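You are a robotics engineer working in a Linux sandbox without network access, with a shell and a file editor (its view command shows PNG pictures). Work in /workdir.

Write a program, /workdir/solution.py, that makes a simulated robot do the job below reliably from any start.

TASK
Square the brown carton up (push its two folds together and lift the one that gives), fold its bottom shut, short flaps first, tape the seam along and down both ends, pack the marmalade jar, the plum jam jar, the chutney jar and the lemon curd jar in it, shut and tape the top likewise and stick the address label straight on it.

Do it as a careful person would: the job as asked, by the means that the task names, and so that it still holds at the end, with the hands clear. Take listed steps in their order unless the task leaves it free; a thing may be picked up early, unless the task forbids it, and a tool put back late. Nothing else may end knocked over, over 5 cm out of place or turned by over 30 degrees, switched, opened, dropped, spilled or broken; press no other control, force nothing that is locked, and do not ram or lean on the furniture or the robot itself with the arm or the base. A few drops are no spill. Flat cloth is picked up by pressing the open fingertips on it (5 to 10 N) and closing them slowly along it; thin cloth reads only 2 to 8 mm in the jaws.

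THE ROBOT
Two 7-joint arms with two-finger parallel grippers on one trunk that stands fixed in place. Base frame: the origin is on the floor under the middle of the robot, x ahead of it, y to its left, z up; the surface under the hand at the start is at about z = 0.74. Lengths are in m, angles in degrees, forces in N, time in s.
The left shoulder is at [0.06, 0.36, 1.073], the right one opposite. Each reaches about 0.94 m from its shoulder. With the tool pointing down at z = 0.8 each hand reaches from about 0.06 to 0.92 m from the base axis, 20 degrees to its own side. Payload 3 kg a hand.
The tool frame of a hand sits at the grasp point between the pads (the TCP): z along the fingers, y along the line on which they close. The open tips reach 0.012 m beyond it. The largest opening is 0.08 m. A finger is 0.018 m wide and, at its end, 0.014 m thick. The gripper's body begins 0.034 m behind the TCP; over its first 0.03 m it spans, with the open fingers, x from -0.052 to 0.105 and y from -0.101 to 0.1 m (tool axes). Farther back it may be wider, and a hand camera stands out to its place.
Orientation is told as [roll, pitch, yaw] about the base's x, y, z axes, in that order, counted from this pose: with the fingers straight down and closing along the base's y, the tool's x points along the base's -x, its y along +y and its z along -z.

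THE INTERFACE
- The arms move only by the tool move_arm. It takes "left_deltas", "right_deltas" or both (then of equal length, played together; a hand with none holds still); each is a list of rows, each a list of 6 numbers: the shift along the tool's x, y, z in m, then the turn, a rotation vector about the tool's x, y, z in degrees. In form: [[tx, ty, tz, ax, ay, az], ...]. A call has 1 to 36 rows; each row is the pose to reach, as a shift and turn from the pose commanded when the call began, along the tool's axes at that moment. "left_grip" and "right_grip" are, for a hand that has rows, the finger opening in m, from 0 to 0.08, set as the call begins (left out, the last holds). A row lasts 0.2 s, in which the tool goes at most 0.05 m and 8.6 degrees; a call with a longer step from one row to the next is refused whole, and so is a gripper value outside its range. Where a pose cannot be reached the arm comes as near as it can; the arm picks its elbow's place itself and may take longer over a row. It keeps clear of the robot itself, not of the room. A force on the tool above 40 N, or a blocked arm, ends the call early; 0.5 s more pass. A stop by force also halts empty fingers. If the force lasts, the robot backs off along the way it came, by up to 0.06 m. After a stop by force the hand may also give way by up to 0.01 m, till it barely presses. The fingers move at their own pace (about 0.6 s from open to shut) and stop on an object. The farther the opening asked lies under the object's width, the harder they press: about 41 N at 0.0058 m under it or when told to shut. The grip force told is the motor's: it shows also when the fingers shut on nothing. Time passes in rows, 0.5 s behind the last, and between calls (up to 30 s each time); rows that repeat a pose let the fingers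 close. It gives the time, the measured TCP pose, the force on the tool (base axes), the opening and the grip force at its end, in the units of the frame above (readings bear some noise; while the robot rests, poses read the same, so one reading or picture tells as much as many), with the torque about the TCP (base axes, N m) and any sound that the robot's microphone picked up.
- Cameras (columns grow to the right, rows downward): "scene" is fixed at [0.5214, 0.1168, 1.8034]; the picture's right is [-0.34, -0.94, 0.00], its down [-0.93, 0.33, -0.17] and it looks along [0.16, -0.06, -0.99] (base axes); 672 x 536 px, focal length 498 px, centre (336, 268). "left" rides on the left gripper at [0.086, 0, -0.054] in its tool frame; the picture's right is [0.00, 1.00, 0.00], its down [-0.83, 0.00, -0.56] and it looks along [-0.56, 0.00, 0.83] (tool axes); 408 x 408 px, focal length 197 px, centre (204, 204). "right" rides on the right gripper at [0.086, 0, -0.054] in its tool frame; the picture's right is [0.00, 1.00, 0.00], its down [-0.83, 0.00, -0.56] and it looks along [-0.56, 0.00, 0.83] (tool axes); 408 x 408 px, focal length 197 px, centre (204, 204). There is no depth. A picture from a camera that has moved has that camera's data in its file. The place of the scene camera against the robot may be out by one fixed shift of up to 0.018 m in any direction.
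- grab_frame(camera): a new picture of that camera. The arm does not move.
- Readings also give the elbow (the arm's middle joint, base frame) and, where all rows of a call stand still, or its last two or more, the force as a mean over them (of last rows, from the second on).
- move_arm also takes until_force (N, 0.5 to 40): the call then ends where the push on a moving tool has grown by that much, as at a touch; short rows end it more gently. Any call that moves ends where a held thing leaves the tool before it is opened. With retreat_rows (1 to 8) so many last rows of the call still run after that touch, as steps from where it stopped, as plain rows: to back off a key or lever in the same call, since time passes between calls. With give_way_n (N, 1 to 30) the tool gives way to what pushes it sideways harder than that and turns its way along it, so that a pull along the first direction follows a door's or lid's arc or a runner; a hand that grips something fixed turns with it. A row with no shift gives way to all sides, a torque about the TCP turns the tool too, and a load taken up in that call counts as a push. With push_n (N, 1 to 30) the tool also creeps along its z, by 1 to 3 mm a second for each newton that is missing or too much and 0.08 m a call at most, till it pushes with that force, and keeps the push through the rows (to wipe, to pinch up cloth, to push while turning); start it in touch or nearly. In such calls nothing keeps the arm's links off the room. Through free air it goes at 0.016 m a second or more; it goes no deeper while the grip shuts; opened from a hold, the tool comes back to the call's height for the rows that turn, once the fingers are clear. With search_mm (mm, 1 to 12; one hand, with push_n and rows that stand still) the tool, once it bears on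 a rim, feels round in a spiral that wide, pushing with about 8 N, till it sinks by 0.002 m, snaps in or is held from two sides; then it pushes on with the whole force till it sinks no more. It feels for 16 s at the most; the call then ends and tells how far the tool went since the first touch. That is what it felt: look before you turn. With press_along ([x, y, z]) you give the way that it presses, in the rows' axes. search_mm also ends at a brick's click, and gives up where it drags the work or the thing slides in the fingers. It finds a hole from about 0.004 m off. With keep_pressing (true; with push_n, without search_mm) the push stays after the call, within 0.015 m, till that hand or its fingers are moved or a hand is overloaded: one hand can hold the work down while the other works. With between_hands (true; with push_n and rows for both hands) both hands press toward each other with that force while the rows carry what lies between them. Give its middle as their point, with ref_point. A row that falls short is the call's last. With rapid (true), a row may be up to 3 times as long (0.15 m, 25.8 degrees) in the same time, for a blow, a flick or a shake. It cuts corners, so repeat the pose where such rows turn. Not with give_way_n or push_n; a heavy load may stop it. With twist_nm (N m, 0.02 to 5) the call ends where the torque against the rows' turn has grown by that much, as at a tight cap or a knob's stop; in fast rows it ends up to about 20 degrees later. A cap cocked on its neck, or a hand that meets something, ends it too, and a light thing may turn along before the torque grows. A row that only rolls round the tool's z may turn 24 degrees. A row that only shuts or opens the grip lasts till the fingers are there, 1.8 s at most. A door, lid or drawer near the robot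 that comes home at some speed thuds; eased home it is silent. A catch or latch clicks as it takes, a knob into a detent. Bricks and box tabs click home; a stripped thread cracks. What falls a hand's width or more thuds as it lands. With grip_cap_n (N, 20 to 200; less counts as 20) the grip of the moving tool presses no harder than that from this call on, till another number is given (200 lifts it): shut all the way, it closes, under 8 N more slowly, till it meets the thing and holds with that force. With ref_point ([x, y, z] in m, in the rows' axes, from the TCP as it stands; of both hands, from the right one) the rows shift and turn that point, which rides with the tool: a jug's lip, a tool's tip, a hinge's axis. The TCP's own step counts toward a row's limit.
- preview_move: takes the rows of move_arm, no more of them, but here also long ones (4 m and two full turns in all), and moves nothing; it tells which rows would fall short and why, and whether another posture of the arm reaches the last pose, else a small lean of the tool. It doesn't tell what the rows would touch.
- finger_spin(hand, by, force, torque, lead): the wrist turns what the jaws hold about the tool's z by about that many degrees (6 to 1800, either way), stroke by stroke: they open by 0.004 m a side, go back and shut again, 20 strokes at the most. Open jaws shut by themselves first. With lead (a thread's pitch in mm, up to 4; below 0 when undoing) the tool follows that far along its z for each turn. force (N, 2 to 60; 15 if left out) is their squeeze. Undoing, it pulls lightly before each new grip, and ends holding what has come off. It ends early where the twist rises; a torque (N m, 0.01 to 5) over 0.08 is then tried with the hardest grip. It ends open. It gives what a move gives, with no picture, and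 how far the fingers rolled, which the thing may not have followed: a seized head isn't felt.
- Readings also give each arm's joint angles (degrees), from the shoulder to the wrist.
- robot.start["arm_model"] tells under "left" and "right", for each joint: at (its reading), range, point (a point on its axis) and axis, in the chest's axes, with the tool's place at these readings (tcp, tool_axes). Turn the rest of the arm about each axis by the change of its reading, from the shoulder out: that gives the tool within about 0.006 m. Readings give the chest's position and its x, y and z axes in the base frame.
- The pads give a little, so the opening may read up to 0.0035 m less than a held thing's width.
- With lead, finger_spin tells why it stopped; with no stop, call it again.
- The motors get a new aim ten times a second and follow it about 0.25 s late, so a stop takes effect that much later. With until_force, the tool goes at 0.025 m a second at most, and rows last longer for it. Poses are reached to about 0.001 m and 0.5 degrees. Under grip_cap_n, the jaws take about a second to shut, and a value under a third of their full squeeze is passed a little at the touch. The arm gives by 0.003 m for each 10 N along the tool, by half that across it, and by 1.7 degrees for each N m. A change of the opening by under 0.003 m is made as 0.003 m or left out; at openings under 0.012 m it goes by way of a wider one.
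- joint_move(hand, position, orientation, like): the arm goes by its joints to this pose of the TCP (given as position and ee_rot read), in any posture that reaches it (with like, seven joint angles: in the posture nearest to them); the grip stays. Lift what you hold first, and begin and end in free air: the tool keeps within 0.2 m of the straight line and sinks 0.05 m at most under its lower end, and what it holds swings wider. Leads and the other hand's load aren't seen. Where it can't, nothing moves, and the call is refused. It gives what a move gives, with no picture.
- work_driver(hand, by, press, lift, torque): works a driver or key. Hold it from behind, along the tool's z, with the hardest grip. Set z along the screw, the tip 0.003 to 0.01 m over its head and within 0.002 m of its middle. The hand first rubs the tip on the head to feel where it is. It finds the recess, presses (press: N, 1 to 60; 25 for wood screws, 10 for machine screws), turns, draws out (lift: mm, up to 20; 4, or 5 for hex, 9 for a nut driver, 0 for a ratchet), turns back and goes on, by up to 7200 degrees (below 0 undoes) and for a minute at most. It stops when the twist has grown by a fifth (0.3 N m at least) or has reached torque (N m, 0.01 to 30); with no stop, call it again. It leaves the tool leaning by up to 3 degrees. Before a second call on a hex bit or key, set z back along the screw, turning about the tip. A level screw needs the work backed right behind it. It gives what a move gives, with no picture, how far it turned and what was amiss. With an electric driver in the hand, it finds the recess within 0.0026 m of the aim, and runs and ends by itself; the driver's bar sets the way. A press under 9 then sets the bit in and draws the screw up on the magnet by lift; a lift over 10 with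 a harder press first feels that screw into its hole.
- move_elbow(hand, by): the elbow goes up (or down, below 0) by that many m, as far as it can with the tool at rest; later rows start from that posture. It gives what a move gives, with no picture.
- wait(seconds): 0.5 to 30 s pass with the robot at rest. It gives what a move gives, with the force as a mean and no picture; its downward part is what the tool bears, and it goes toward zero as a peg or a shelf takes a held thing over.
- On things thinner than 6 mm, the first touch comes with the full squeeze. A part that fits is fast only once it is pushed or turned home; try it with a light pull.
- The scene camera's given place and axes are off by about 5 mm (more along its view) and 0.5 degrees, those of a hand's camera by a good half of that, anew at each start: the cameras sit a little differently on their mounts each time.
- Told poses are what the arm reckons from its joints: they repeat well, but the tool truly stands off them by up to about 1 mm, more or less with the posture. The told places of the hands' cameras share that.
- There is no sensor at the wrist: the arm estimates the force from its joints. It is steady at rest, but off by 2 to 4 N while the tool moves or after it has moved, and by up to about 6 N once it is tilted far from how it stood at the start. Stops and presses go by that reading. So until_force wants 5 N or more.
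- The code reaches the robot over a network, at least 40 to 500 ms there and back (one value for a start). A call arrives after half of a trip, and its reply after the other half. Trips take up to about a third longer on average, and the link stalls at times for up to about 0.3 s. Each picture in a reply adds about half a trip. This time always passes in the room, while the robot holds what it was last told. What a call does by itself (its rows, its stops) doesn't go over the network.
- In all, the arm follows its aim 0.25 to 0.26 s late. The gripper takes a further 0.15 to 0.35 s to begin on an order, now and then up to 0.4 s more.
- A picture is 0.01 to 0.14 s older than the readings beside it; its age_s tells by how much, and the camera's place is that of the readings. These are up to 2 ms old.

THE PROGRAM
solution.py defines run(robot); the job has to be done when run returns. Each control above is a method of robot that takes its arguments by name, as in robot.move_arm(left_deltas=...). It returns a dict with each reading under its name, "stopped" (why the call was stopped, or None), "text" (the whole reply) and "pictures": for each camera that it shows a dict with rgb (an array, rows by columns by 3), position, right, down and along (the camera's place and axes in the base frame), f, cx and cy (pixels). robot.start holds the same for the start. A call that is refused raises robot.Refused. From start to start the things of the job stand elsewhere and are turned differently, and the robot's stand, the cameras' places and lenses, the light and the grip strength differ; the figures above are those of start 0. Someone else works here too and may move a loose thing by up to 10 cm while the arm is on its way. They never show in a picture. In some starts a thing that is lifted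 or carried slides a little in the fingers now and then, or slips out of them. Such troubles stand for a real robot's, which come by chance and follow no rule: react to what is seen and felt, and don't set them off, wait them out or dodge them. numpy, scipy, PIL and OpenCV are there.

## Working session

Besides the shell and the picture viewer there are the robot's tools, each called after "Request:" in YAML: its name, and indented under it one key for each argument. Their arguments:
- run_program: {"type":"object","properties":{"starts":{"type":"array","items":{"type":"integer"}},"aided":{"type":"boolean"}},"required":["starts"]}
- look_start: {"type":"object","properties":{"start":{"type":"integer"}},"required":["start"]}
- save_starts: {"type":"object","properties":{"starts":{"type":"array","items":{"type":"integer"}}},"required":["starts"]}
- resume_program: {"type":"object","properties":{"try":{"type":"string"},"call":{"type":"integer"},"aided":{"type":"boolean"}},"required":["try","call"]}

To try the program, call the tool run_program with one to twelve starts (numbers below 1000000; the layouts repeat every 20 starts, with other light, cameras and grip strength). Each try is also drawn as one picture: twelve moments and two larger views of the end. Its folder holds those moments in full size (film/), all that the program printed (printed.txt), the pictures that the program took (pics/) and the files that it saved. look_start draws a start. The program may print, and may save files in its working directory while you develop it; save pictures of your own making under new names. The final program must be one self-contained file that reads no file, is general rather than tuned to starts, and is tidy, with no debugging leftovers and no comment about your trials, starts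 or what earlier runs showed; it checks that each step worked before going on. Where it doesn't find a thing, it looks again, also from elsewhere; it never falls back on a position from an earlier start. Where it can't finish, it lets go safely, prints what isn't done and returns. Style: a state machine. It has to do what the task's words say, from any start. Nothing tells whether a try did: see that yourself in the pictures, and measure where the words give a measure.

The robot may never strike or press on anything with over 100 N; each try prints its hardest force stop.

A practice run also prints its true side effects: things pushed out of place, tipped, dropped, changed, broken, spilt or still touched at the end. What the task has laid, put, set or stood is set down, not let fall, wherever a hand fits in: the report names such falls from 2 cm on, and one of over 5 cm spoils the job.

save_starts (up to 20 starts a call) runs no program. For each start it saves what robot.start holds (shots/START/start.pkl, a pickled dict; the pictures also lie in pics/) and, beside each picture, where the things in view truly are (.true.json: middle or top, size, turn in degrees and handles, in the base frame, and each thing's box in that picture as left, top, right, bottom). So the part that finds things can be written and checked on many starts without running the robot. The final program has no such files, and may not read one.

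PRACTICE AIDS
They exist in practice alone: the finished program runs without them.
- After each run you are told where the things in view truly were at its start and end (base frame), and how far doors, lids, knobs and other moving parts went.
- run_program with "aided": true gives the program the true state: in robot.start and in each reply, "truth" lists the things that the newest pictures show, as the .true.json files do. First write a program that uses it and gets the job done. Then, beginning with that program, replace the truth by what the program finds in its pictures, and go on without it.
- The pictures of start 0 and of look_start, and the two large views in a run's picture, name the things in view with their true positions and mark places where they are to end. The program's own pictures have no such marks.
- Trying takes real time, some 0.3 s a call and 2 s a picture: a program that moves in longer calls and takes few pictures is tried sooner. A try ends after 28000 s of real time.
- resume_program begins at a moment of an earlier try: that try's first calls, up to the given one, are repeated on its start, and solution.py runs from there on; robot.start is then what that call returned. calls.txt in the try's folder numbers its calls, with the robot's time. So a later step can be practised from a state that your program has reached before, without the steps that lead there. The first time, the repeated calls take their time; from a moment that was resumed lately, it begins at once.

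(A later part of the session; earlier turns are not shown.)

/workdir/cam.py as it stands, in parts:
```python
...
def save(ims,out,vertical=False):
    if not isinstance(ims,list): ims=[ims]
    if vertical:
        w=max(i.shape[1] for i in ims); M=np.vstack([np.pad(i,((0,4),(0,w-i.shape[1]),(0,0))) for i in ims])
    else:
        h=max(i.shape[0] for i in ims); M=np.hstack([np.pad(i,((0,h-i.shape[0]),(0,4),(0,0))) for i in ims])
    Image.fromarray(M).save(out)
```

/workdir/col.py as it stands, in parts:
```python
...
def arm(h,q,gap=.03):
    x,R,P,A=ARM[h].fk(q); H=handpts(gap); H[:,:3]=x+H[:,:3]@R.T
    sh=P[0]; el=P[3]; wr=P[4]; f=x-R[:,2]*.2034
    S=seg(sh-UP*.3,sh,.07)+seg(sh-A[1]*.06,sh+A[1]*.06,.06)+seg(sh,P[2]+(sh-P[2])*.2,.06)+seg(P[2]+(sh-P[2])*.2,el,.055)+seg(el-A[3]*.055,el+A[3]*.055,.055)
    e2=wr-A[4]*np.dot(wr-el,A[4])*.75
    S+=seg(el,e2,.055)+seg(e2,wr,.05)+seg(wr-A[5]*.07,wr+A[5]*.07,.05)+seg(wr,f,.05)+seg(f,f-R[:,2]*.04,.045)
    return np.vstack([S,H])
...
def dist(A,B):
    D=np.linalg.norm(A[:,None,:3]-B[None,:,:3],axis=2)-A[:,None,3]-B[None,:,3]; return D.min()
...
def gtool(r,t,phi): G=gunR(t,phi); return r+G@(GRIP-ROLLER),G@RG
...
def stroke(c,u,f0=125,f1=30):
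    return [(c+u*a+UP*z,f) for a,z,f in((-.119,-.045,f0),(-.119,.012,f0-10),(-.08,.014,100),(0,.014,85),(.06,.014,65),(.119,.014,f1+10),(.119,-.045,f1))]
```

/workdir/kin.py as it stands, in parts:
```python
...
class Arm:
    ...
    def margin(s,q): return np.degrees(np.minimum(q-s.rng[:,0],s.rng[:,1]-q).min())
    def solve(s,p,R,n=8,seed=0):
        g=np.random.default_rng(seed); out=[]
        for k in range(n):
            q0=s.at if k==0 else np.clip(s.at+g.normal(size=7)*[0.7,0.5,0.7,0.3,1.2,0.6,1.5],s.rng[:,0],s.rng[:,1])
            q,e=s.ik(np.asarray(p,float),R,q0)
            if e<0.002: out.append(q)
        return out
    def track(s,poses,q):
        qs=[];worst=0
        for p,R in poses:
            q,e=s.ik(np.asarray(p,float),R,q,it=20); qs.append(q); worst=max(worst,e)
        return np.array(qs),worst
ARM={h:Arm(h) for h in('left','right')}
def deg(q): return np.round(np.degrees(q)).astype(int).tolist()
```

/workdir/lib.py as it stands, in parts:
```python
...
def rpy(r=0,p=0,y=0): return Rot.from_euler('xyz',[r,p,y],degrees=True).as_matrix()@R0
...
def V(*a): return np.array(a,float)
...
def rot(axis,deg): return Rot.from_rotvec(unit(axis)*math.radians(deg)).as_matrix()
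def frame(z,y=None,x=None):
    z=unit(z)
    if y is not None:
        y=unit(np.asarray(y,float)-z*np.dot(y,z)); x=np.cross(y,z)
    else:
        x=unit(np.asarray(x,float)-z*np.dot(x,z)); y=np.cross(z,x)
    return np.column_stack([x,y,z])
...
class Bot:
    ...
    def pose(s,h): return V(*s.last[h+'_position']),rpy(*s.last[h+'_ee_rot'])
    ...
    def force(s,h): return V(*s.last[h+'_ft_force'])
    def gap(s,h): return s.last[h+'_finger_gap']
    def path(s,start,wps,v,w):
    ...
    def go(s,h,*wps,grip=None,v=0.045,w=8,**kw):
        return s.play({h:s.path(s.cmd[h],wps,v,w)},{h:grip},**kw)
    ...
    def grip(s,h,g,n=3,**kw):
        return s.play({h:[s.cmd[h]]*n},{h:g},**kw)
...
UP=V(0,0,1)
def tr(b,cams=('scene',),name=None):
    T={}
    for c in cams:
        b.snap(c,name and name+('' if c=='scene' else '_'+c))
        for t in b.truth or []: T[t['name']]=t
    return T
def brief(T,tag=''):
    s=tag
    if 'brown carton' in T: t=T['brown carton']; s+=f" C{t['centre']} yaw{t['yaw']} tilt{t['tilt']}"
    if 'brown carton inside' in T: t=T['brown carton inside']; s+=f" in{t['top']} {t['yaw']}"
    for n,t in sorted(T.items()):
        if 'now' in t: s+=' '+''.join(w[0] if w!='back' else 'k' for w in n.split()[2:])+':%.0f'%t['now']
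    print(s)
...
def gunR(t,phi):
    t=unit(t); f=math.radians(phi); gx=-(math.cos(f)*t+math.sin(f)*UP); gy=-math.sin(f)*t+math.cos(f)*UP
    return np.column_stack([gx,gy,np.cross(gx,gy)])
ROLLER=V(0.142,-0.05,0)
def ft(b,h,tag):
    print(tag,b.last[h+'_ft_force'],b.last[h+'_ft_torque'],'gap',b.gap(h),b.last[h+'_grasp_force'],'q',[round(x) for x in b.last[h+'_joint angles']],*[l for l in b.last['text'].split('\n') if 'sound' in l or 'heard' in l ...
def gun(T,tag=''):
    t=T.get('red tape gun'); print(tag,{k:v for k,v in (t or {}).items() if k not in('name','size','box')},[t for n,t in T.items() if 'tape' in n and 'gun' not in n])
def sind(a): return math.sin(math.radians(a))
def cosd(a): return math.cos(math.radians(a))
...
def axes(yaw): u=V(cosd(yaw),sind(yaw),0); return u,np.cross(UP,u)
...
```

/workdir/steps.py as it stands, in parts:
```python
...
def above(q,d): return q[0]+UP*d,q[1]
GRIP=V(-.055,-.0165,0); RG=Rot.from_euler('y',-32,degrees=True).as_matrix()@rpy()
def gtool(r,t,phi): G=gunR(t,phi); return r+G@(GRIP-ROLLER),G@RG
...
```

View /workdir/runs/025_start5/film.png

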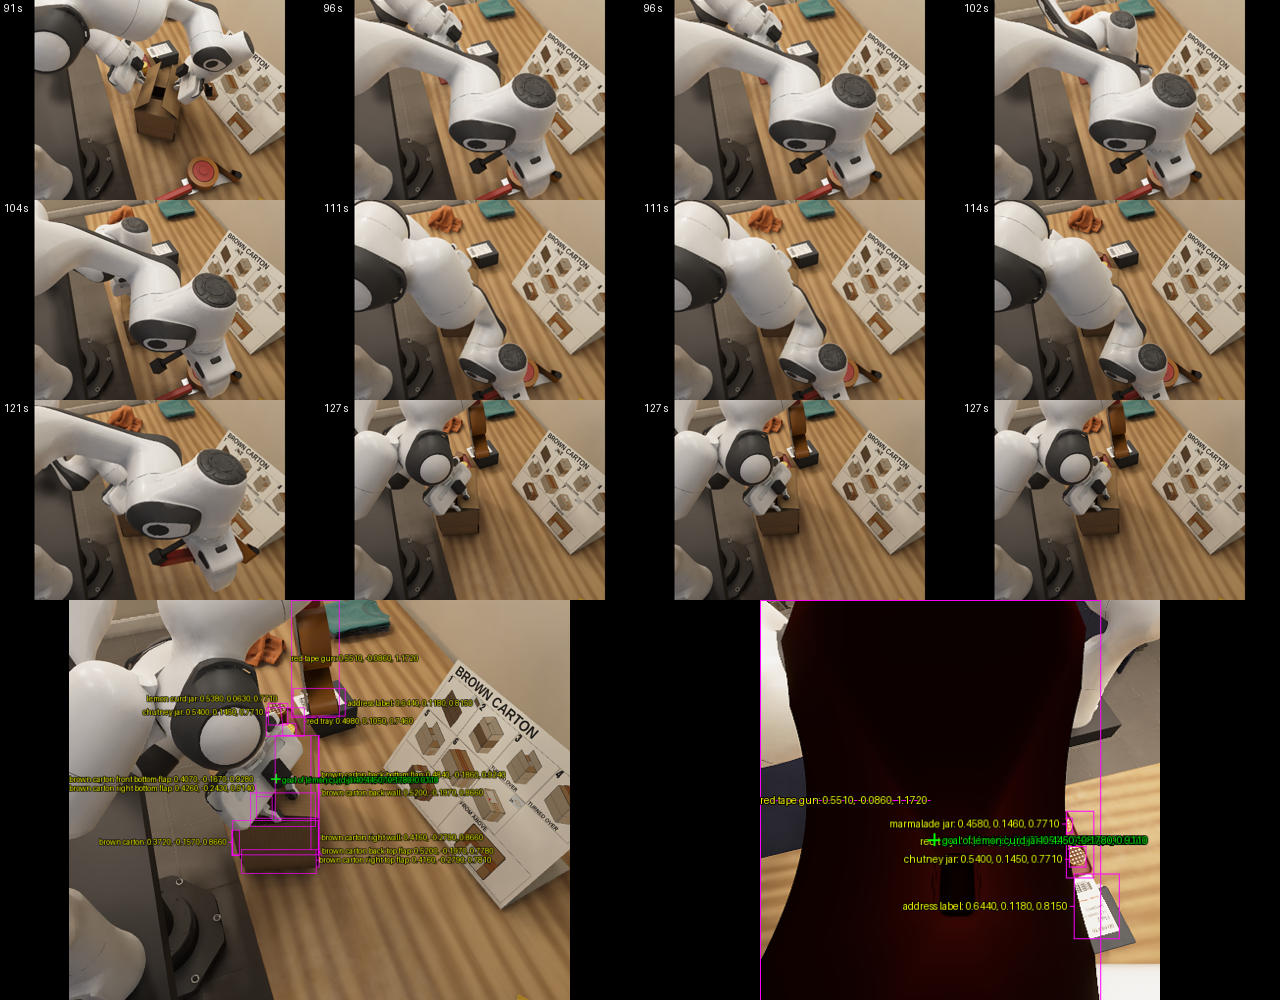

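```bash
cd /workdir
cat > t1.py <<'E'
from col import *
print('hit',dist(arm('right',np.radians([19,51,-13,25,52,154,60])),arm('left',np.radians([80,34,-22,112,5,-6,12]))))
for x,y,z in((.45,-.2,.917),(.45,-.2,.843),(.53,-.2,.917),(.53,-.2,.843),(.62,-.17,.917),(.62,-.17,.843)):
  for yaw in(-105,-90,-75,-60,-45):
    u,w=axes(yaw); c=V(x,y,z); ST=stroke(c,-u,115,35); P=[gtool(r,-u,f) for r,f in ST]
    D=[]
    for i in range(len(P)-1): D+=[(P[i][0]+(P[i+1][0]-P[i][0])*s,Slerp([0,1],Rot.from_matrix([P[i][1],P[i+1][1]]))(s).as_matrix()) for s in(0,.33,.67)]
    D.append(P[-1]); out=[]
    for q0 in ARM['right'].solve(*P[0],n=8):
        qa,ea=ARM['right'].track(D,q0)
        out.append((round(ea,3),-round(min(ARM['right'].margin(q) for q in qa)),deg(qa[0]),deg(qa[9]),deg(qa[-1])))
    out.sort(); print(x,z,yaw,out[0] if out else None)
E
time python3 t1.py
```

```text
hit 0.016085407623639435
0.45 0.917 -105 (np.float64(0.417), 0, [-4, -48, 0, 172, 140, 6, 67], [-26, -33, 64, 137, 143, -31, 82], [-96, -69, 138, 45, 150, -33, 46])
0.45 0.917 -90 (np.float64(0.0), -7, [40, -62, -84, 162, -119, 7, -105], [35, -44, -14, 162, -84, 29, -95], [49, 17, 17, 120, -78, 83, -104])
0.45 0.917 -75 (np.float64(0.0), -12, [56, -67, -92, 156, -81, 8, -152], [44, -46, -31, 162, -95, 19, -105], [51, 5, 20, 135, -84, 74, -101])
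0.45 0.917 -60 (np.float64(0.0), -12, [69, -79, -92, 147, -61, 22, -179], [55, -50, -49, 160, -95, 12, -125], [48, -9, 26, 151, -90, 62, -99])
0.45 0.917 -45 (np.float64(0.0), -11, [-25, 2, 11, 132, 76, 59, 84], [-10, -45, 28, 160, 92, 37, 83], [-5, -64, 103, 151, 133, -14, 79])
0.45 0.843 -105 None
0.45 0.843 -90 (np.float64(0.0), -7, [46, -74, -102, 161, -137, 15, -105], [36, -35, -17, 164, -105, 27, -73], [51, 25, 15, 119, -80, 82, -97])
0.45 0.843 -75 (np.float64(0.0), -11, [64, -67, -106, 150, -111, 2, -132], [57, -43, -45, 163, -120, 25, -84], [59, 15, 12, 134, -87, 74, -92])
0.45 0.843 -60 (np.float64(0.0), -10, [72, -80, -103, 146, -69, 16, -180], [68, -52, -65, 161, -124, 20, -105], [57, 4, 18, 149, -97, 67, -88])
0.45 0.843 -45 (np.float64(0.0), -10, [-24, 10, 10, 132, 81, 56, 74], [8, -31, 15, 161, 109, 23, 59], [-9, -75, 115, 148, 140, -9, 87])
0.53 0.917 -105 (np.float64(0.0), -11, [43, -61, -74, 163, -135, 23, -71], [31, -26, -8, 148, -81, 37, -84], [49, 34, 6, 93, -74, 86, -112])
0.53 0.917 -90 (np.float64(0.0), -22, [59, -65, -89, 150, -123, 14, -99], [51, -31, -32, 149, -95, 30, -90], [59, 22, -2, 112, -79, 74, -108])
0.53 0.917 -75 (np.float64(0.0), -26, [73, -64, -96, 142, -84, 6, -145], [64, -37, -51, 148, -104, 21, -101], [61, 9, 0, 129, -89, 66, -104])
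0.53 0.917 -60 (np.float64(0.0), -20, [83, -79, -93, 133, -59, 22, -179], [73, -43, -65, 146, -101, 12, -122], [58, -4, 5, 146, -102, 58, -99])
0.53 0.917 -45 (np.float64(0.0), -21, [-13, 14, 1, 116, 76, 59, 88], [0, -25, 17, 147, 89, 26, 75], [-17, -77, 100, 149, 138, 3, 74])
0.53 0.843 -105 (np.float64(0.0), -10, [51, -69, -92, 164, -153, 31, -70], [43, -19, -20, 150, -96, 39, -69], [57, 41, -5, 92, -70, 80, -108])
0.53 0.843 -90 (np.float64(0.0), -20, [64, -76, -100, 149, -138, 19, -97], [65, -28, -48, 151, -113, 34, -74], [67, 30, -11, 111, -78, 69, -102])
0.53 0.843 -75 (np.float64(0.0), -24, [79, -69, -107, 137, -108, 3, -130], [80, -42, -68, 150, -124, 30, -89], [70, 19, -9, 128, -91, 64, -95])
0.53 0.843 -60 (np.float64(0.0), -18, [86, -81, -103, 132, -65, 16, -181], [86, -54, -79, 148, -124, 22, -111], [69, 8, -6, 144, -106, 60, -88])
0.53 0.843 -45 (np.float64(0.0), -12, [-16, 21, 5, 116, 79, 56, 80], [4, -16, 13, 147, 107, 24, 54], [-19, -87, 112, 146, 148, 5, 78])
0.62 0.917 -105 (np.float64(0.0), -24, [-113, 60, 99, 150, -135, 33, -67], [-77, 35, 111, 132, -99, 63, -84], [40, 51, 16, 67, -83, 90, -122])
0.62 0.917 -90 (np.float64(0.0), -35, [-100, 64, 87, 135, -126, 17, -90], [-84, 35, 110, 133, -104, 45, -92], [31, 36, 28, 94, -93, 82, -115])
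0.62 0.917 -75 (np.float64(0.0), -35, [92, -64, -101, 126, -87, 6, -137], [90, -27, -74, 131, -104, 19, -99], [72, 21, -20, 115, -88, 56, -108])
0.62 0.917 -60 (np.float64(0.0), -20, [100, -79, -96, 116, -59, 22, -178], [98, -40, -83, 130, -101, 14, -123], [70, 8, -17, 132, -107, 50, -100])
0.62 0.917 -45 (np.float64(0.0), -18, [2, 27, -11, 97, 79, 60, 94], [34, -7, -15, 130, 84, 18, 76], [-35, -81, 98, 137, 143, 11, 65])
0.62 0.843 -105 (np.float64(0.0), -13, [-106, 64, 87, 151, -151, 37, -60], [-73, 20, 100, 134, -101, 49, -72], [43, 57, 11, 66, -81, 87, -117])
0.62 0.843 -90 (np.float64(0.0), -24, [83, -75, -100, 135, -140, 22, -89], [99, -15, -80, 134, -112, 28, -72], [72, 43, -26, 94, -69, 59, -112])
0.62 0.843 -75 (np.float64(0.073), 0, [-43, 17, 37, 125, 109, 27, 68], [95, 13, -75, 121, 164, 1, 25], [93, 70, -49, 77, 140, -33, 57])
0.62 0.843 -60 (np.float64(0.0), -16, [102, -83, -103, 116, -62, 17, -181], [106, -54, -90, 131, -121, 23, -114], [80, 19, -27, 130, -110, 48, -89])
0.62 0.843 -45 (np.float64(0.0), -6, [113, -91, -96, 100, -48, 35, -203], [108, -56, -96, 129, -102, 10, -145], [80, 6, -27, 146, -133, 48, -79])
real	0m18.968s
user	0m19.064s
sys	0m0.036s
```

```bash
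cd /workdir; cat > solution.py <<'E'
import sys
sys.path.insert(0,'/workdir')
from steps import *
def run(robot):
    b=Bot(robot); c=V(.452,-.2195,.917); u,w=axes(-99)
    g=V(.54,-.528,.769); G=rot(UP,3); p=g+G@GRIP
    R=frame(z=-UP*cosd(25)+u*sind(25),x=-u); H=(c-.07*u+UP*.002-R@V(.009,0,.012),R)
    b.go('left',(c+UP*.1,None),v=.02)
    b.go('left',(V(.45,-.05,1.1),rpy(0,0,0)),above(H,.12),above(H,.065),grip=.07)
    b.go('left',above(H,.025),v=.01); b.go('left',H,v=.006,grip=.04); ft(b,'left','hold')
    b.go('right',(p+UP*.1,G@rpy()),(p,G@rpy()),grip=.06)
    b.grip('right',0,5)
    b.go('right',(p+UP*.12,None),v=.02); b.go('right',(p+UP*.3,None))
    b.go('right',gtool(c+.25*u+.04*w+UP*.08,u,60),gtool(c+.0*u+UP*.04,u,70))
    def chk(tag):
        ft(b,'right',tag); print('   L',b.force('left')); T=tr(b,('scene','left'),name=tag); gun(T); brief(T)
    chk('near')
    b.go('right',gtool(c-UP*.0,u,70),v=.004,until_force=6); ft(b,'right','touch')
    dz=b.pose('right')[0][2]-gtool(c,u,70)[0][2]; print('dz',dz); r=c+UP*(dz-.004)
    b.go('right',gtool(r,u,70),v=.004); chk('press')
    b.go('right',gtool(r+.04*u,u,70),v=.008); ft(b,'right','d0')
    b.go('right',gtool(r+.08*u,u,70),v=.008); chk('d1')
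E
```

```text
(no output)
```

Request:
resume_program:
  try: "024_start5"
  call: 55
  aided: true

```text
start 5: the program ran to its end; ended at 133 s after 19 calls; force stops 0; side effects: parcel back bottom is still touched; parcel front bottom is still touched; parcel gun is still touched; picture: runs/026_start5/film.png
truly, at the start (base frame, m): brown carton middle [0.498, -0.186, 0.742], turned -77.0 degrees; marmalade jar middle [0.458, 0.146, 0.771], turned -103.0 degrees; brown carton inside top [0.454, -0.196, 0.818], turned -77.0 degrees; plum jam jar middle [0.456, 0.064, 0.771], turned -94.0 degrees; chutney jar middle [0.54, 0.145, 0.771], turned -85.0 degrees; lemon curd jar middle [0.538, 0.063, 0.771], turned -76.0 degrees; address label middle [0.644, 0.118, 0.815], turned -87.0 degrees; brown carton back top flap middle [0.617, -0.312, 0.751], turned to 0.0 degrees (shut 90.0, open 0.0); carton leaflet middle [0.861, -0.288, 0.873], turned -82.0 degrees; brown carton right top flap middle [0.62, -0.343, 0.744], turned to -0.0 degrees (shut 90.0, open 0.0); brown carton back wall middle [0.531, -0.332, 0.751], turned to 178.0 degrees (shut 90.0, open 0.0); label feeder middle [0.67, 0.12, 0.777], turned -87.0 degrees; brown carton front top flap middle [0.584, -0.166, 0.742], turned to 0.0 degrees (shut 90.0, open 0.0); brown carton right wall middle [0.538, -0.362, 0.744], turned to 2.0 degrees (shut 90.0, open 0.0); brown carton left top flap middle [0.574, -0.138, 0.748], turned to 0.0 degrees (shut 90.0, open 0.0); brown carton left wall middle [0.491, -0.156, 0.748], turned to 2.0 degrees (shut 90.0, open 0.0)
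truly, at the end (base frame, m): brown carton middle [0.378, -0.205, 0.866], turned -98.0 degrees; brown carton inside top [0.454, -0.216, 0.911], turned -98.0 degrees; plum jam jar middle [0.456, 0.064, 0.771], turned -94.0 degrees; brown carton left bottom flap middle [0.462, -0.152, 0.913], turned to 90.0 degrees (shut 90.0, open 0.0); brown carton front bottom flap middle [0.416, -0.211, 0.919], turned to 87.7 degrees (shut 90.0, open 0.0); brown carton left wall middle [0.469, -0.114, 0.866], turned to 87.4 degrees (shut 90.0, open 0.0); brown carton back bottom flap middle [0.491, -0.229, 0.919], turned to 87.8 degrees (shut 90.0, open 0.0); red tape gun middle [0.441, -0.297, 1.101], turned 73.0 degrees; brown carton back wall middle [0.529, -0.234, 0.866], turned to 92.6 degrees (shut 90.0, open 0.0); brown carton right bottom flap middle [0.445, -0.288, 0.913], turned to 90.0 degrees (shut 90.0, open 0.0); brown carton left top flap middle [0.469, -0.113, 0.782], turned to -0.9 degrees (shut 90.0, open 0.0); brown carton front top flap middle [0.378, -0.205, 0.778], turned to 0.8 degrees (shut 90.0, open 0.0); brown carton right wall middle [0.438, -0.325, 0.866], turned to 87.4 degrees (shut 90.0, open 0.0); brown carton back top flap middle [0.528, -0.234, 0.778], turned to 1.6 degrees (shut 90.0, open 0.0); brown carton right top flap middle [0.438, -0.325, 0.782], turned to 1.2 degrees (shut 90.0, open 0.0); red tray middle [0.498, 0.105, 0.746], turned -91.0 degrees
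truly, parts that move: brown carton back top flap turns from 90 (shut) to 0 (open) degrees: 0 at the start, -1.5 to 1.8 on the way, 1.6 at the end; brown carton right top flap turns from 90 (shut) to 0 (open) degrees: -0 at the start, -0 to 1.2 on the way, 1.2 at the end; brown carton back wall turns from 90 (shut) to 0 (open) degrees: 178 at the start, 92.2 to 178 on the way, 92.6 at the end; brown carton front top flap turns from 90 (shut) to 0 (open) degrees: 0 at the start, 0 to 4.9 on the way, 0.8 at the end; brown carton right wall turns from 90 (shut) to 0 (open) degrees: 2 at the start, 2 to 87.8 on the way, 87.4 at the end; brown carton left top flap turns from 90 (shut) to 0 (open) degrees: 0 at the start, -0.9 to 0 on the way, -0.9 at the end; brown carton left wall turns from 90 (shut) to 0 (open) degrees: 2 at the start, 2 to 87.8 on the way, 87.4 at the end; brown carton back bottom flap turns from 90 (shut) to 0 (open) degrees: 83.6 at the start, 47.6 to 90.2 on the way, 87.8 at the end
hold [-1.0, -0.8, 9.3] [0.11, -0.1, 0.24] gap 0.0393 0.1 q [92, 31, -47, 112, 63, 46, -92]
near [-2.6, -3.1, -3.9] [-0.34, -0.2, -0.01] gap 0.0221 27.1 q [20, 6, -19, 104, 25, 126, 2]
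   L [-0.8 -1.1  7.9]
 {'centre': [0.454, -0.22, 1.107], 'yaw': 71.0, 'tilt': 87, 'foot_top_z': [0.94, 1.274], 'handles': [[0.441, -0.267, 1.189]]} []
 C[0.378, -0.205, 0.866] yaw-98.0 tilt90 in[0.454, -0.216, 0.911] -98.0 kbf:90 ktf:1 kw:93 fbf:90 ftf:1 lbf:90 ltf:-1 lw:87 rbf:90 rtf:1 rw:87
STOP stopped in row 2 (right hand): the force on the tool changed by as much as was asked; the commanded pose now lies on the row's line, as far along as the tool got
touch [-2.7, -4.3, -2.5] [-0.21, -0.24, -0.14] gap 0.0221 26.9 q [20, 6, -19, 104, 25, 125, 2]
dz 0.03932287890376629
press [-3.6, -8.4, 2.4] [-0.39, -0.15, -0.1] gap 0.0221 26.8 q [20, 6, -19, 104, 25, 126, 2]
   L [-2.   2.3  0.7]
 {'centre': [0.454, -0.22, 1.103], 'yaw': 72.0, 'tilt': 87, 'foot_top_z': [0.937, 1.27], 'handles': [[0.442, -0.267, 1.185]]} []
 C[0.378, -0.204, 0.867] yaw-98.0 tilt90 in[0.454, -0.215, 0.912] -98.0 kbf:90 ktf:2 kw:93 fbf:90 ftf:1 lbf:90 ltf:-1 lw:87 rbf:90 rtf:1 rw:87
d0 [-3.3, -1.6, -4.6] [-0.23, -0.29, -0.04] gap 0.0221 26.7 q [18, 6, -21, 105, 22, 127, -2]
d1 [-1.7, -2.1, -4.4] [-0.32, -0.37, -0.15] gap 0.0221 27.0 q [16, 5, -22, 106, 18, 128, -6]
   L [-2.5 -0.8  5.7]
 {'centre': [0.441, -0.297, 1.101], 'yaw': 73.0, 'tilt': 88, 'foot_top_z': [0.935, 1.268], 'handles': [[0.429, -0.344, 1.183]]} []
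 C[0.378, -0.205, 0.866] yaw-98.0 tilt90 in[0.454, -0.216, 0.911] -98.0 kbf:88 ktf:2 kw:93 fbf:88 ftf:1 lbf:90 ltf:-1 lw:87 rbf:90 rtf:1 rw:87
```

```bash
cd /workdir; cat > solution.py <<'E'
import sys
sys.path.insert(0,'/workdir')
from steps import *
def run(robot):
    b=Bot(robot); c=V(.453,-.2165,.917); u,w=axes(-98)
    def chk(tag,cams=('scene',)):
        ft(b,'right',tag); print('   L',b.force('left')); T=tr(b,cams,name=tag); print('   ',[n for n in T if 'tape' in n],T.get('brown carton',{}).get('centre'))
    b.go('right',gtool(c+.025*u+UP*.03,u,55))
    b.go('right',gtool(c+.025*u,u,55),v=.004,until_force=6); ft(b,'right','touch')
    dz=b.pose('right')[0][2]-gtool(c,u,55)[0][2]; print('dz',dz); r=c+UP*(dz-.006)
    b.go('right',gtool(r+.025*u,u,55),v=.004); chk('press')
    b.go('right',gtool(r+.06*u,u,55),v=.008); ft(b,'right','d0')
    b.go('right',gtool(r+.095*u,u,55),v=.008); chk('d1',('scene','left'))
    b.go('right',gtool(r+.118*u,u,45),gtool(r+.118*u-UP*.05,u,35),v=.008,w=3); chk('d2',('scene','left'))
E
```

```text
(no output)
```

Request:
resume_program:
  try: "026_start5"
  call: 74
  aided: true

```text
start 5: the program ran to its end; ended at 145 s after 11 calls; force stops 0; side effects: parcel gun is still touched; picture: runs/027_start5/film.png
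truly, at the start (base frame, m): brown carton middle [0.498, -0.186, 0.742], turned -77.0 degrees; marmalade jar middle [0.458, 0.146, 0.771], turned -103.0 degrees; brown carton inside top [0.454, -0.196, 0.818], turned -77.0 degrees; plum jam jar middle [0.456, 0.064, 0.771], turned -94.0 degrees; chutney jar middle [0.54, 0.145, 0.771], turned -85.0 degrees; lemon curd jar middle [0.538, 0.063, 0.771], turned -76.0 degrees; address label middle [0.644, 0.118, 0.815], turned -87.0 degrees; brown carton back top flap middle [0.617, -0.312, 0.751], turned to 0.0 degrees (shut 90.0, open 0.0); carton leaflet middle [0.861, -0.288, 0.873], turned -82.0 degrees; brown carton right top flap middle [0.62, -0.343, 0.744], turned to -0.0 degrees (shut 90.0, open 0.0); brown carton back wall middle [0.531, -0.332, 0.751], turned to 178.0 degrees (shut 90.0, open 0.0); label feeder middle [0.67, 0.12, 0.777], turned -87.0 degrees; brown carton front top flap middle [0.584, -0.166, 0.742], turned to 0.0 degrees (shut 90.0, open 0.0); brown carton right wall middle [0.538, -0.362, 0.744], turned to 2.0 degrees (shut 90.0, open 0.0); brown carton left top flap middle [0.574, -0.138, 0.748], turned to 0.0 degrees (shut 90.0, open 0.0); brown carton left wall middle [0.491, -0.156, 0.748], turned to 2.0 degrees (shut 90.0, open 0.0)
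truly, at the end (base frame, m): brown carton middle [0.382, -0.178, 0.866], turned -97.0 degrees; brown carton inside top [0.458, -0.187, 0.911], turned -97.0 degrees; address label middle [0.644, 0.118, 0.815], turned -87.0 degrees; brown carton left bottom flap middle [0.464, -0.122, 0.913], turned to 90.0 degrees (shut 90.0, open 0.0); brown carton front bottom flap middle [0.42, -0.183, 0.917], turned to 90.3 degrees (shut 90.0, open 0.0); brown carton back bottom flap middle [0.495, -0.199, 0.917], turned to 90.3 degrees (shut 90.0, open 0.0); red tape gun middle [0.426, -0.418, 1.012], turned 78.0 degrees; brown carton left wall middle [0.47, -0.085, 0.866], turned to 87.4 degrees (shut 90.0, open 0.0); brown carton right bottom flap middle [0.451, -0.259, 0.913], turned to 90.0 degrees (shut 90.0, open 0.0); brown carton back wall middle [0.533, -0.203, 0.866], turned to 92.6 degrees (shut 90.0, open 0.0); brown carton right wall middle [0.445, -0.297, 0.866], turned to 87.4 degrees (shut 90.0, open 0.0); brown carton left top flap middle [0.47, -0.084, 0.782], turned to -0.9 degrees (shut 90.0, open 0.0); brown carton front top flap middle [0.382, -0.178, 0.778], turned to -0.1 degrees (shut 90.0, open 0.0); brown carton right top flap middle [0.445, -0.296, 0.782], turned to 1.2 degrees (shut 90.0, open 0.0); label feeder middle [0.67, 0.12, 0.777], turned -87.0 degrees; carton leaflet middle [0.861, -0.288, 0.873], turned -82.0 degrees
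truly, parts that move: brown carton back top flap turns from 90 (shut) to 0 (open) degrees: 0 at the start, -1.5 to 1.8 on the way, 1.1 at the end; brown carton right top flap turns from 90 (shut) to 0 (open) degrees: -0 at the start, -0 to 1.2 on the way, 1.2 at the end; brown carton back wall turns from 90 (shut) to 0 (open) degrees: 178 at the start, 92.2 to 178 on the way, 92.6 at the end; brown carton front top flap turns from 90 (shut) to 0 (open) degrees: 0 at the start, -0.1 to 4.9 on the way, -0.1 at the end; brown carton right wall turns from 90 (shut) to 0 (open) degrees: 2 at the start, 2 to 87.8 on the way, 87.4 at the end; brown carton left top flap turns from 90 (shut) to 0 (open) degrees: 0 at the start, -0.9 to 0 on the way, -0.9 at the end; brown carton left wall turns from 90 (shut) to 0 (open) degrees: 2 at the start, 2 to 87.8 on the way, 87.4 at the end; brown carton back bottom flap turns from 90 (shut) to 0 (open) degrees: 83.6 at the start, 47.6 to 90.3 on the way, 90.3 at the end
STOP stopped in row 7 (right hand): the force on the tool changed by as much as was asked; the commanded pose now lies on the row's line, as far along as the tool got
touch [-3.2, -1.5, -2.3] [-0.07, -0.41, -0.14] gap 0.0219 27.3 q [13, 8, -22, 110, 23, 125, -21] heard: rip
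dz 0.013512236657308607
press [-3.8, -3.3, 9.9] [0.72, -0.36, -0.19] gap 0.0221 27.1 q [13, 8, -22, 110, 23, 124, -21]
   L [-1.2  0.   0. ]
    ['red tape gun'] [0.378, -0.205, 0.866]
d0 [-2.9, -0.3, 5.6] [1.08, -0.48, -0.14] gap 0.0221 26.7 q [11, 8, -23, 110, 20, 126, -25] heard: rip
d1 [-2.6, -0.3, 6.1] [1.0, -0.41, -0.18] gap 0.0221 27.4 q [9, 9, -25, 109, 17, 127, -29] heard: rip, rip
   L [-1.2  0.   0.1]
    ['red tape gun'] [0.378, -0.205, 0.866]
d2 [-3.8, -5.1, 5.0] [1.03, -0.41, -0.02] gap 0.0253 27.1 q [-2, 23, -25, 108, 15, 125, -59] heard: rip
   L [-1.3 -1.5 -0.2]
    ['red tape gun'] [0.382, -0.178, 0.866]
```

```bash
cd /workdir
tail -13 runs/027_start5/calls.txt; python3 - <<'E'
from PIL import Image
r='runs/027_start5/'
ims=[Image.open(r+n+'.png').crop((180,150,520,490)).resize((520,520),Image.LANCZOS) for n in('press','d1','d2')]+[Image.open(r+n+'.png').resize((520,520),Image.LANCZOS) for n in('d1_left','d2_left')]
M=Image.new('RGB',(1560,1040))
for i,m in enumerate(ims): M.paste(m,(i%3*520,i//3*520))
M.save('/tmp/g.png')
E
```

```text
73 132.2 s grab_frame
74 132.5 s grab_frame
75 133.7 s move_arm
76 135.6 s move_arm
77 136.6 s move_arm
78 136.7 s grab_frame
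79 138.5 s move_arm
80 140.0 s move_arm
81 140.1 s grab_frame
82 140.4 s grab_frame
83 144.5 s move_arm
84 144.6 s grab_frame
85 144.9 s grab_frame
```

View /tmp/g.png

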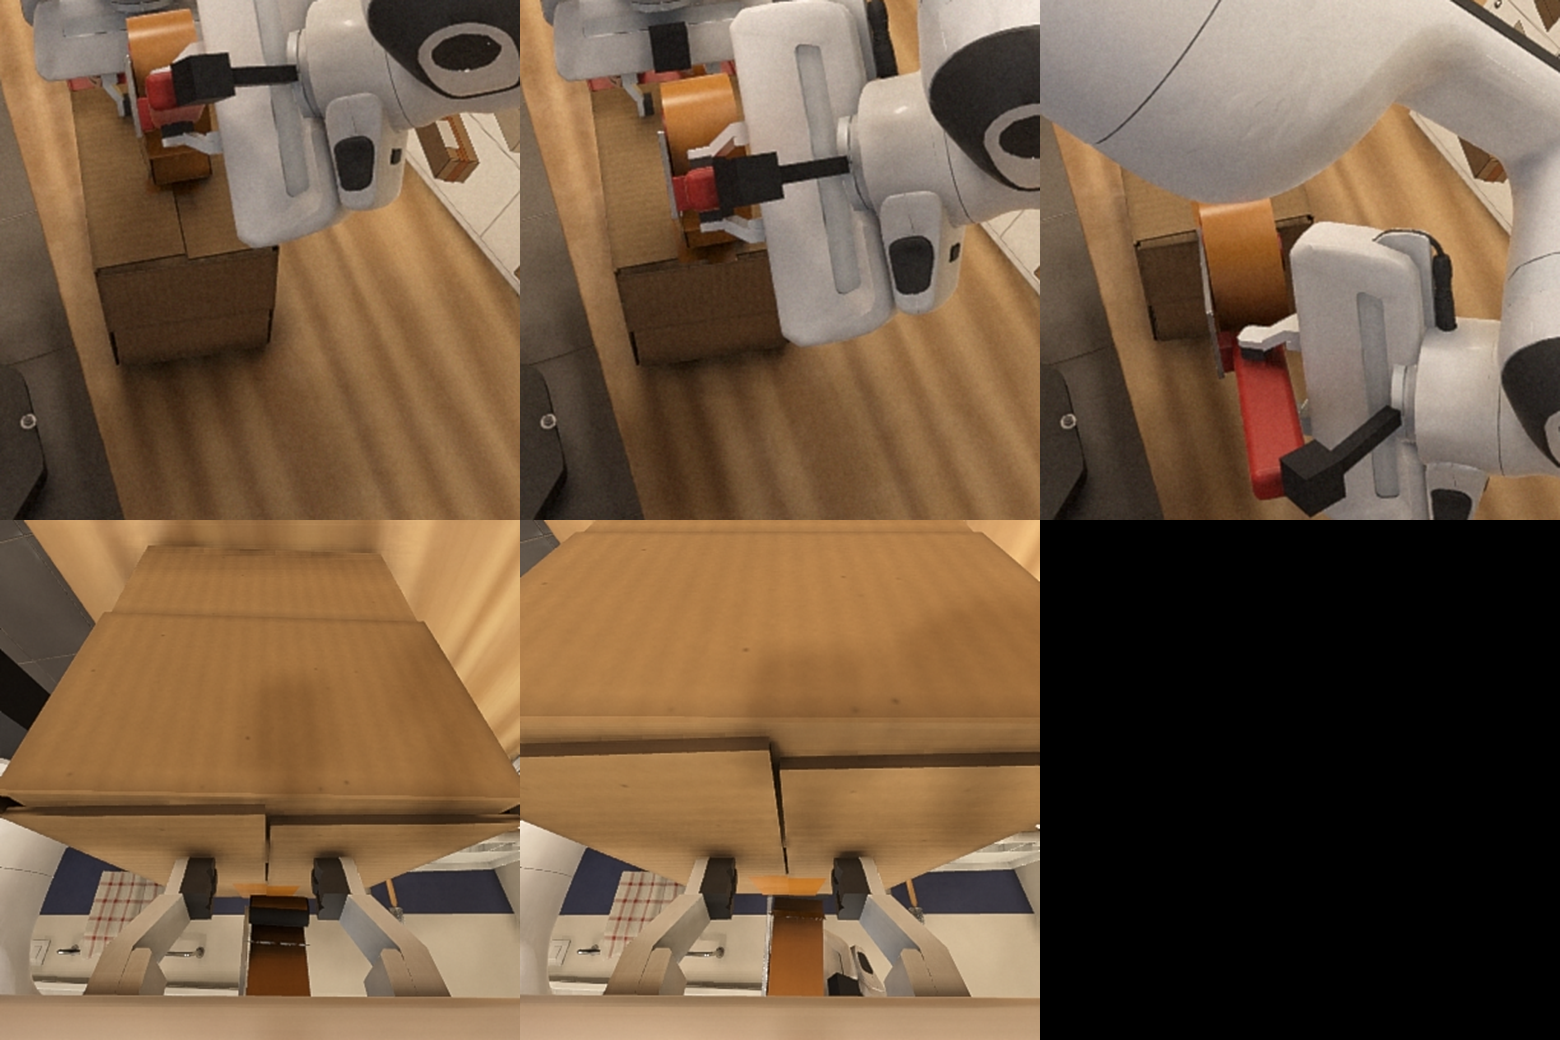

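```bash
cd /workdir; cat >> lib.py <<'E'
def heard(b): return ' '.join(l for l in b.last['text'].split('\n') if 'heard' in l)
def ff(b,tag): print(tag,'R',b.force('right'),b.last['right_ft_torque'],b.gap('right'),'L',b.force('left'),heard(b))
E
cat > solution.py <<'E'
import sys
sys.path.insert(0,'/workdir')
from steps import *
def run(robot):
    b=Bot(robot); c=V(.453,-.2165,.917); u,w=axes(-98)
    b.go('left',above(b.cmd['left'],-.005),v=.004); ff(b,'hold')
    def P(a,z,f): return gtool(c+a*u+UP*z,u,f)
    for a,z,f in((.11,.014,55),(.125,.016,50),(.14,.016,45),(.16,.016,40),(.155,-.015,35),(.135,-.04,35),(.125,-.045,35),(.121,-.045,35),(.118,-.045,35),(.115,-.045,35)):
        b.go('right',P(a,z,f),v=.008,w=3); ff(b,(a,z,f))
    for f in(42,48,54,60,66):
        b.go('right',P(.115+max(0,f-42)*.001,-.045,f),v=.008,w=3); ff(b,f)
    b.go('right',P(.2,-.03,70),v=.008); ff(b,'away')
    b.go('right',P(.3,.05,70),v=.02); ff(b,'away')
    b.go('left',above(b.cmd['left'],.1),(c+.1*u-.1*w+UP*.12,frame(z=-UP,x=u*.7-w*.7))); brief(tr(b,('scene','left'),'end'))
E
```

```text
(no output)
```

Request:
resume_program:
  try: "027_start5"
  call: 82
  aided: true

```text
start 5: the program ran to its end; ended at 168 s after 21 calls; force stops 0; side effects: parcel gun is still touched; picture: runs/028_start5/film.png
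truly, at the start (base frame, m): brown carton middle [0.498, -0.186, 0.742], turned -77.0 degrees; marmalade jar middle [0.458, 0.146, 0.771], turned -103.0 degrees; brown carton inside top [0.454, -0.196, 0.818], turned -77.0 degrees; plum jam jar middle [0.456, 0.064, 0.771], turned -94.0 degrees; chutney jar middle [0.54, 0.145, 0.771], turned -85.0 degrees; lemon curd jar middle [0.538, 0.063, 0.771], turned -76.0 degrees; address label middle [0.644, 0.118, 0.815], turned -87.0 degrees; brown carton back top flap middle [0.617, -0.312, 0.751], turned to 0.0 degrees (shut 90.0, open 0.0); carton leaflet middle [0.861, -0.288, 0.873], turned -82.0 degrees; brown carton right top flap middle [0.62, -0.343, 0.744], turned to -0.0 degrees (shut 90.0, open 0.0); brown carton back wall middle [0.531, -0.332, 0.751], turned to 178.0 degrees (shut 90.0, open 0.0); label feeder middle [0.67, 0.12, 0.777], turned -87.0 degrees; brown carton front top flap middle [0.584, -0.166, 0.742], turned to 0.0 degrees (shut 90.0, open 0.0); brown carton right wall middle [0.538, -0.362, 0.744], turned to 2.0 degrees (shut 90.0, open 0.0); brown carton left top flap middle [0.574, -0.138, 0.748], turned to 0.0 degrees (shut 90.0, open 0.0); brown carton left wall middle [0.491, -0.156, 0.748], turned to 2.0 degrees (shut 90.0, open 0.0)
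truly, at the end (base frame, m): brown carton middle [0.378, -0.205, 0.866], turned -98.0 degrees; marmalade jar middle [0.458, 0.146, 0.771], turned -103.0 degrees; brown carton inside top [0.454, -0.216, 0.911], turned -98.0 degrees; plum jam jar middle [0.456, 0.064, 0.771], turned -94.0 degrees; chutney jar middle [0.54, 0.145, 0.771], turned -85.0 degrees; lemon curd jar middle [0.538, 0.063, 0.771], turned -76.0 degrees; address label middle [0.644, 0.118, 0.815], turned -87.0 degrees; red tape gun middle [0.413, -0.515, 1.118], turned 71.0 degrees; brown carton right bottom flap middle [0.445, -0.288, 0.913], turned to 90.0 degrees (shut 90.0, open 0.0); brown carton front bottom flap middle [0.416, -0.211, 0.917], turned to 90.3 degrees (shut 90.0, open 0.0); brown carton right wall middle [0.438, -0.325, 0.866], turned to 87.4 degrees (shut 90.0, open 0.0); brown carton back bottom flap middle [0.491, -0.228, 0.917], turned to 90.3 degrees (shut 90.0, open 0.0); brown carton left bottom flap middle [0.462, -0.151, 0.913], turned to 90.0 degrees (shut 90.0, open 0.0); brown carton back wall middle [0.529, -0.234, 0.866], turned to 92.6 degrees (shut 90.0, open 0.0); brown carton right top flap middle [0.438, -0.324, 0.782], turned to 1.2 degrees (shut 90.0, open 0.0); brown carton front top flap middle [0.378, -0.205, 0.778], turned to 0.6 degrees (shut 90.0, open 0.0)
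truly, parts that move: brown carton back top flap turns from 90 (shut) to 0 (open) degrees: 0 at the start, 0 to 1.9 on the way, 1.5 at the end; brown carton right top flap turns from 90 (shut) to 0 (open) degrees: -0 at the start, -0 to 1.2 on the way, 1.2 at the end; brown carton back wall turns from 90 (shut) to 0 (open) degrees: 178 at the start, 92.6 to 178 on the way, 92.6 at the end; brown carton front top flap turns from 90 (shut) to 0 (open) degrees: 0 at the start, 0 to 0.9 on the way, 0.6 at the end; brown carton right wall turns from 90 (shut) to 0 (open) degrees: 2 at the start, 2 to 87.4 on the way, 87.4 at the end; brown carton left top flap turns from 90 (shut) to 0 (open) degrees: 0 at the start, -0.9 to 0 on the way, -0.9 at the end; brown carton left wall turns from 90 (shut) to 0 (open) degrees: 2 at the start, 2 to 87.4 on the way, 87.4 at the end; brown carton left bottom flap turns from 90 (shut) to 0 (open) degrees: 90 at the start, 90 to 90 on the way, 90 at the end
hold R [-2.3 -0.2  5.7] [0.98, -0.46, -0.2] 0.0221 L [-2.4  0.4  7.6] 
(0.11, 0.014, 55) R [-2.3 -2.9  5.2] [0.12, -0.51, -0.15] 0.0221 L [-0.6 -0.7  8.2] 
(0.125, 0.016, 50) R [-1.5 -1.8 -3.5] [-0.26, -0.35, -0.07] 0.0221 L [-1.3 -0.4  8.3] 
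(0.14, 0.016, 45) R [-1.7 -0.8 -4.8] [-0.34, -0.23, 0.03] 0.0221 L [-2.1  0.6  9.3] 
(0.16, 0.016, 40) R [-2.7 -1.5 -4.7] [-0.23, -0.31, -0.12] 0.0221 L [-1.7  0.3  9. ] 
(0.155, -0.015, 35) R [-3.8 -1.4 -4.1] [-0.27, -0.47, -0.06] 0.0221 L [-1.2 -0.4  8.3] 
(0.135, -0.04, 35) R [-3.2 -2.2 -3.5] [-0.2, -0.42, -0.25] 0.0221 L [-1.  -0.9  7.9] 
(0.125, -0.045, 35) R [-2.8 -1.6 -3.3] [-0.37, -0.55, -0.23] 0.0221 L [-1.2 -0.6  8.4] 
(0.121, -0.045, 35) R [-2.5 -2.5 -4. ] [-0.34, -0.46, -0.27] 0.0221 L [-1.3 -0.6  8.3] 
(0.118, -0.045, 35) R [-2.6 -2.5 -4.4] [-0.09, -0.39, -0.07] 0.0221 L [-1.4 -0.1  8.6] 
(0.115, -0.045, 35) R [-2.4 -3.4 -5.1] [-0.44, -0.31, -0.22] 0.0221 L [-1.6  0.1  8.8] 
42 R [-2.6 -4.2 -5.2] [-0.52, -0.33, -0.28] 0.0221 L [-1.4 -0.2  8.5] 
48 R [-2.4 -1.3 -3.6] [-0.31, -0.36, -0.16] 0.0221 L [-1.1 -0.3  8.3] 
54 R [-1.8 -1.5 -5.9] [-0.16, -0.2, -0.13] 0.0221 L [-1.1 -0.1  7.9] 
60 R [-2.6 -1.2 -5.3] [-0.19, -0.31, -0.01] 0.0221 L [-1.  -1.1  7.9] 
66 R [-2.9 -2.4 -4.9] [-0.09, -0.21, -0.18] 0.0221 L [-1.1 -1.   7.7] 
away R [-1.9 -1.8 -4.9] [-0.19, -0.04, -0.11] 0.0221 L [-1.3  0.3  8.7] heard: snap
away R [-2.1 -2.1 -5.4] [-0.1, -0.2, -0.19] 0.0221 L [-1.9  0.3  8.8] 
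 C[0.378, -0.205, 0.866] yaw-98.0 tilt90 in[0.454, -0.216, 0.911] -98.0 kbf:90 kw:93 fbf:90 ftf:1 lbf:90 rbf:90 rtf:1 rw:87
```

```bash
cd /workdir; python3 - <<'E'
from PIL import Image
r='runs/028_start5/'
ims=[Image.open(r+'end.png').crop((180,150,520,490)).resize((700,700),Image.LANCZOS),Image.open(r+'end_left.png').resize((700,700),Image.LANCZOS)]
M=Image.new('RGB',(1400,700))
for i,m in enumerate(ims): M.paste(m,(i*700,0))
M.save('/tmp/g.png')
E
ls runs/028_start5/film
```

```text
00_132s.png
01_140s.png
02_140s.png
03_149s.png
04_149s.png
05_157s.png
06_157s.png
07_168s.png
08_168s.png
09_168s.png
10_168s.png
11_168s.png
```

View /tmp/g.png

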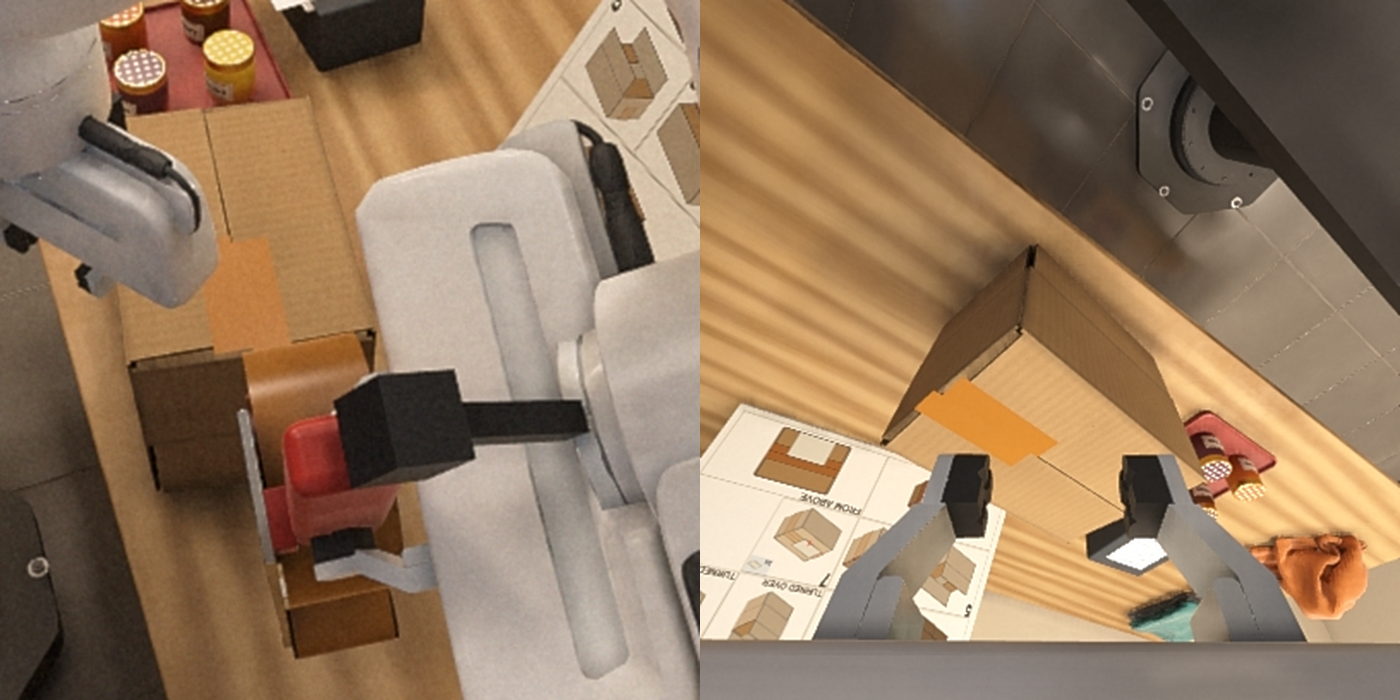

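```bash
cd /workdir
sed -i "s/from_euler('y',-32,/from_euler('y',-35,/" steps.py
cat >> steps.py <<'E'
def roller(T,c,u):
    t=T.get('red tape gun')
    if not t: return None
    w=np.cross(UP,u); g=V(*t['centre'])-c; d=V(*t['handles'][0])-V(*t['centre'])
    phi=math.degrees(math.atan2(d[2],d@u))+10; r=g+gunR(u,phi)@ROLLER
    return 'roller u%.3f z%.3f phi%.1f lat%.1f w%.3f'%(r@u,r[2],phi,math.degrees(math.asin(d@w/.0954)),g@w)
E
cat > solution.py <<'E'
import sys
sys.path.insert(0,'/workdir')
from steps import *
def run(robot):
    b=Bot(robot); c=V(.4535,-.2195,.917); u,w=axes(-98)
    b.go('left',above(b.cmd['left'],-.008),v=.004); ff(b,'hold')
    def P(a,z,f): return gtool(c+a*u+UP*z,u,f)
    for a,z,f,pic in((.1,.011,50,0),(.108,.010,45,0),(.115,.005,40,1),(.117,-.004,35,0),(.115,-.012,30,1),(.111,-.012,30,0),(.107,-.012,30,1),(.107,-.03,30,0),(.107,-.05,30,1),(.107,-.065,30,0)):
        b.go('right',P(a,z,f),v=.006,w=3); ff(b,(a,z,f))
        if pic: T=tr(b); print('    ',roller(T,c,u),T.get('brown carton',{}).get('centre'))
    for a in(.125,.14,.155,.17,.185,.2,.23):
        b.go('right',P(a,-.065,30),v=.008,w=3); print(a,heard(b))
    b.go('right',P(.3,.0,40),v=.02); ff(b,'away')
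    b.go('right',(P(.35,.1,60)[0]+.1*w,P(.35,.1,60)[1]))
    b.go('left',above(b.cmd['left'],.1),(c+.1*u-.1*w+UP*.12,frame(z=-UP,x=u*.7-w*.7))); brief(tr(b,('scene','left'),'end'))
E
```

```text
(no output)
```

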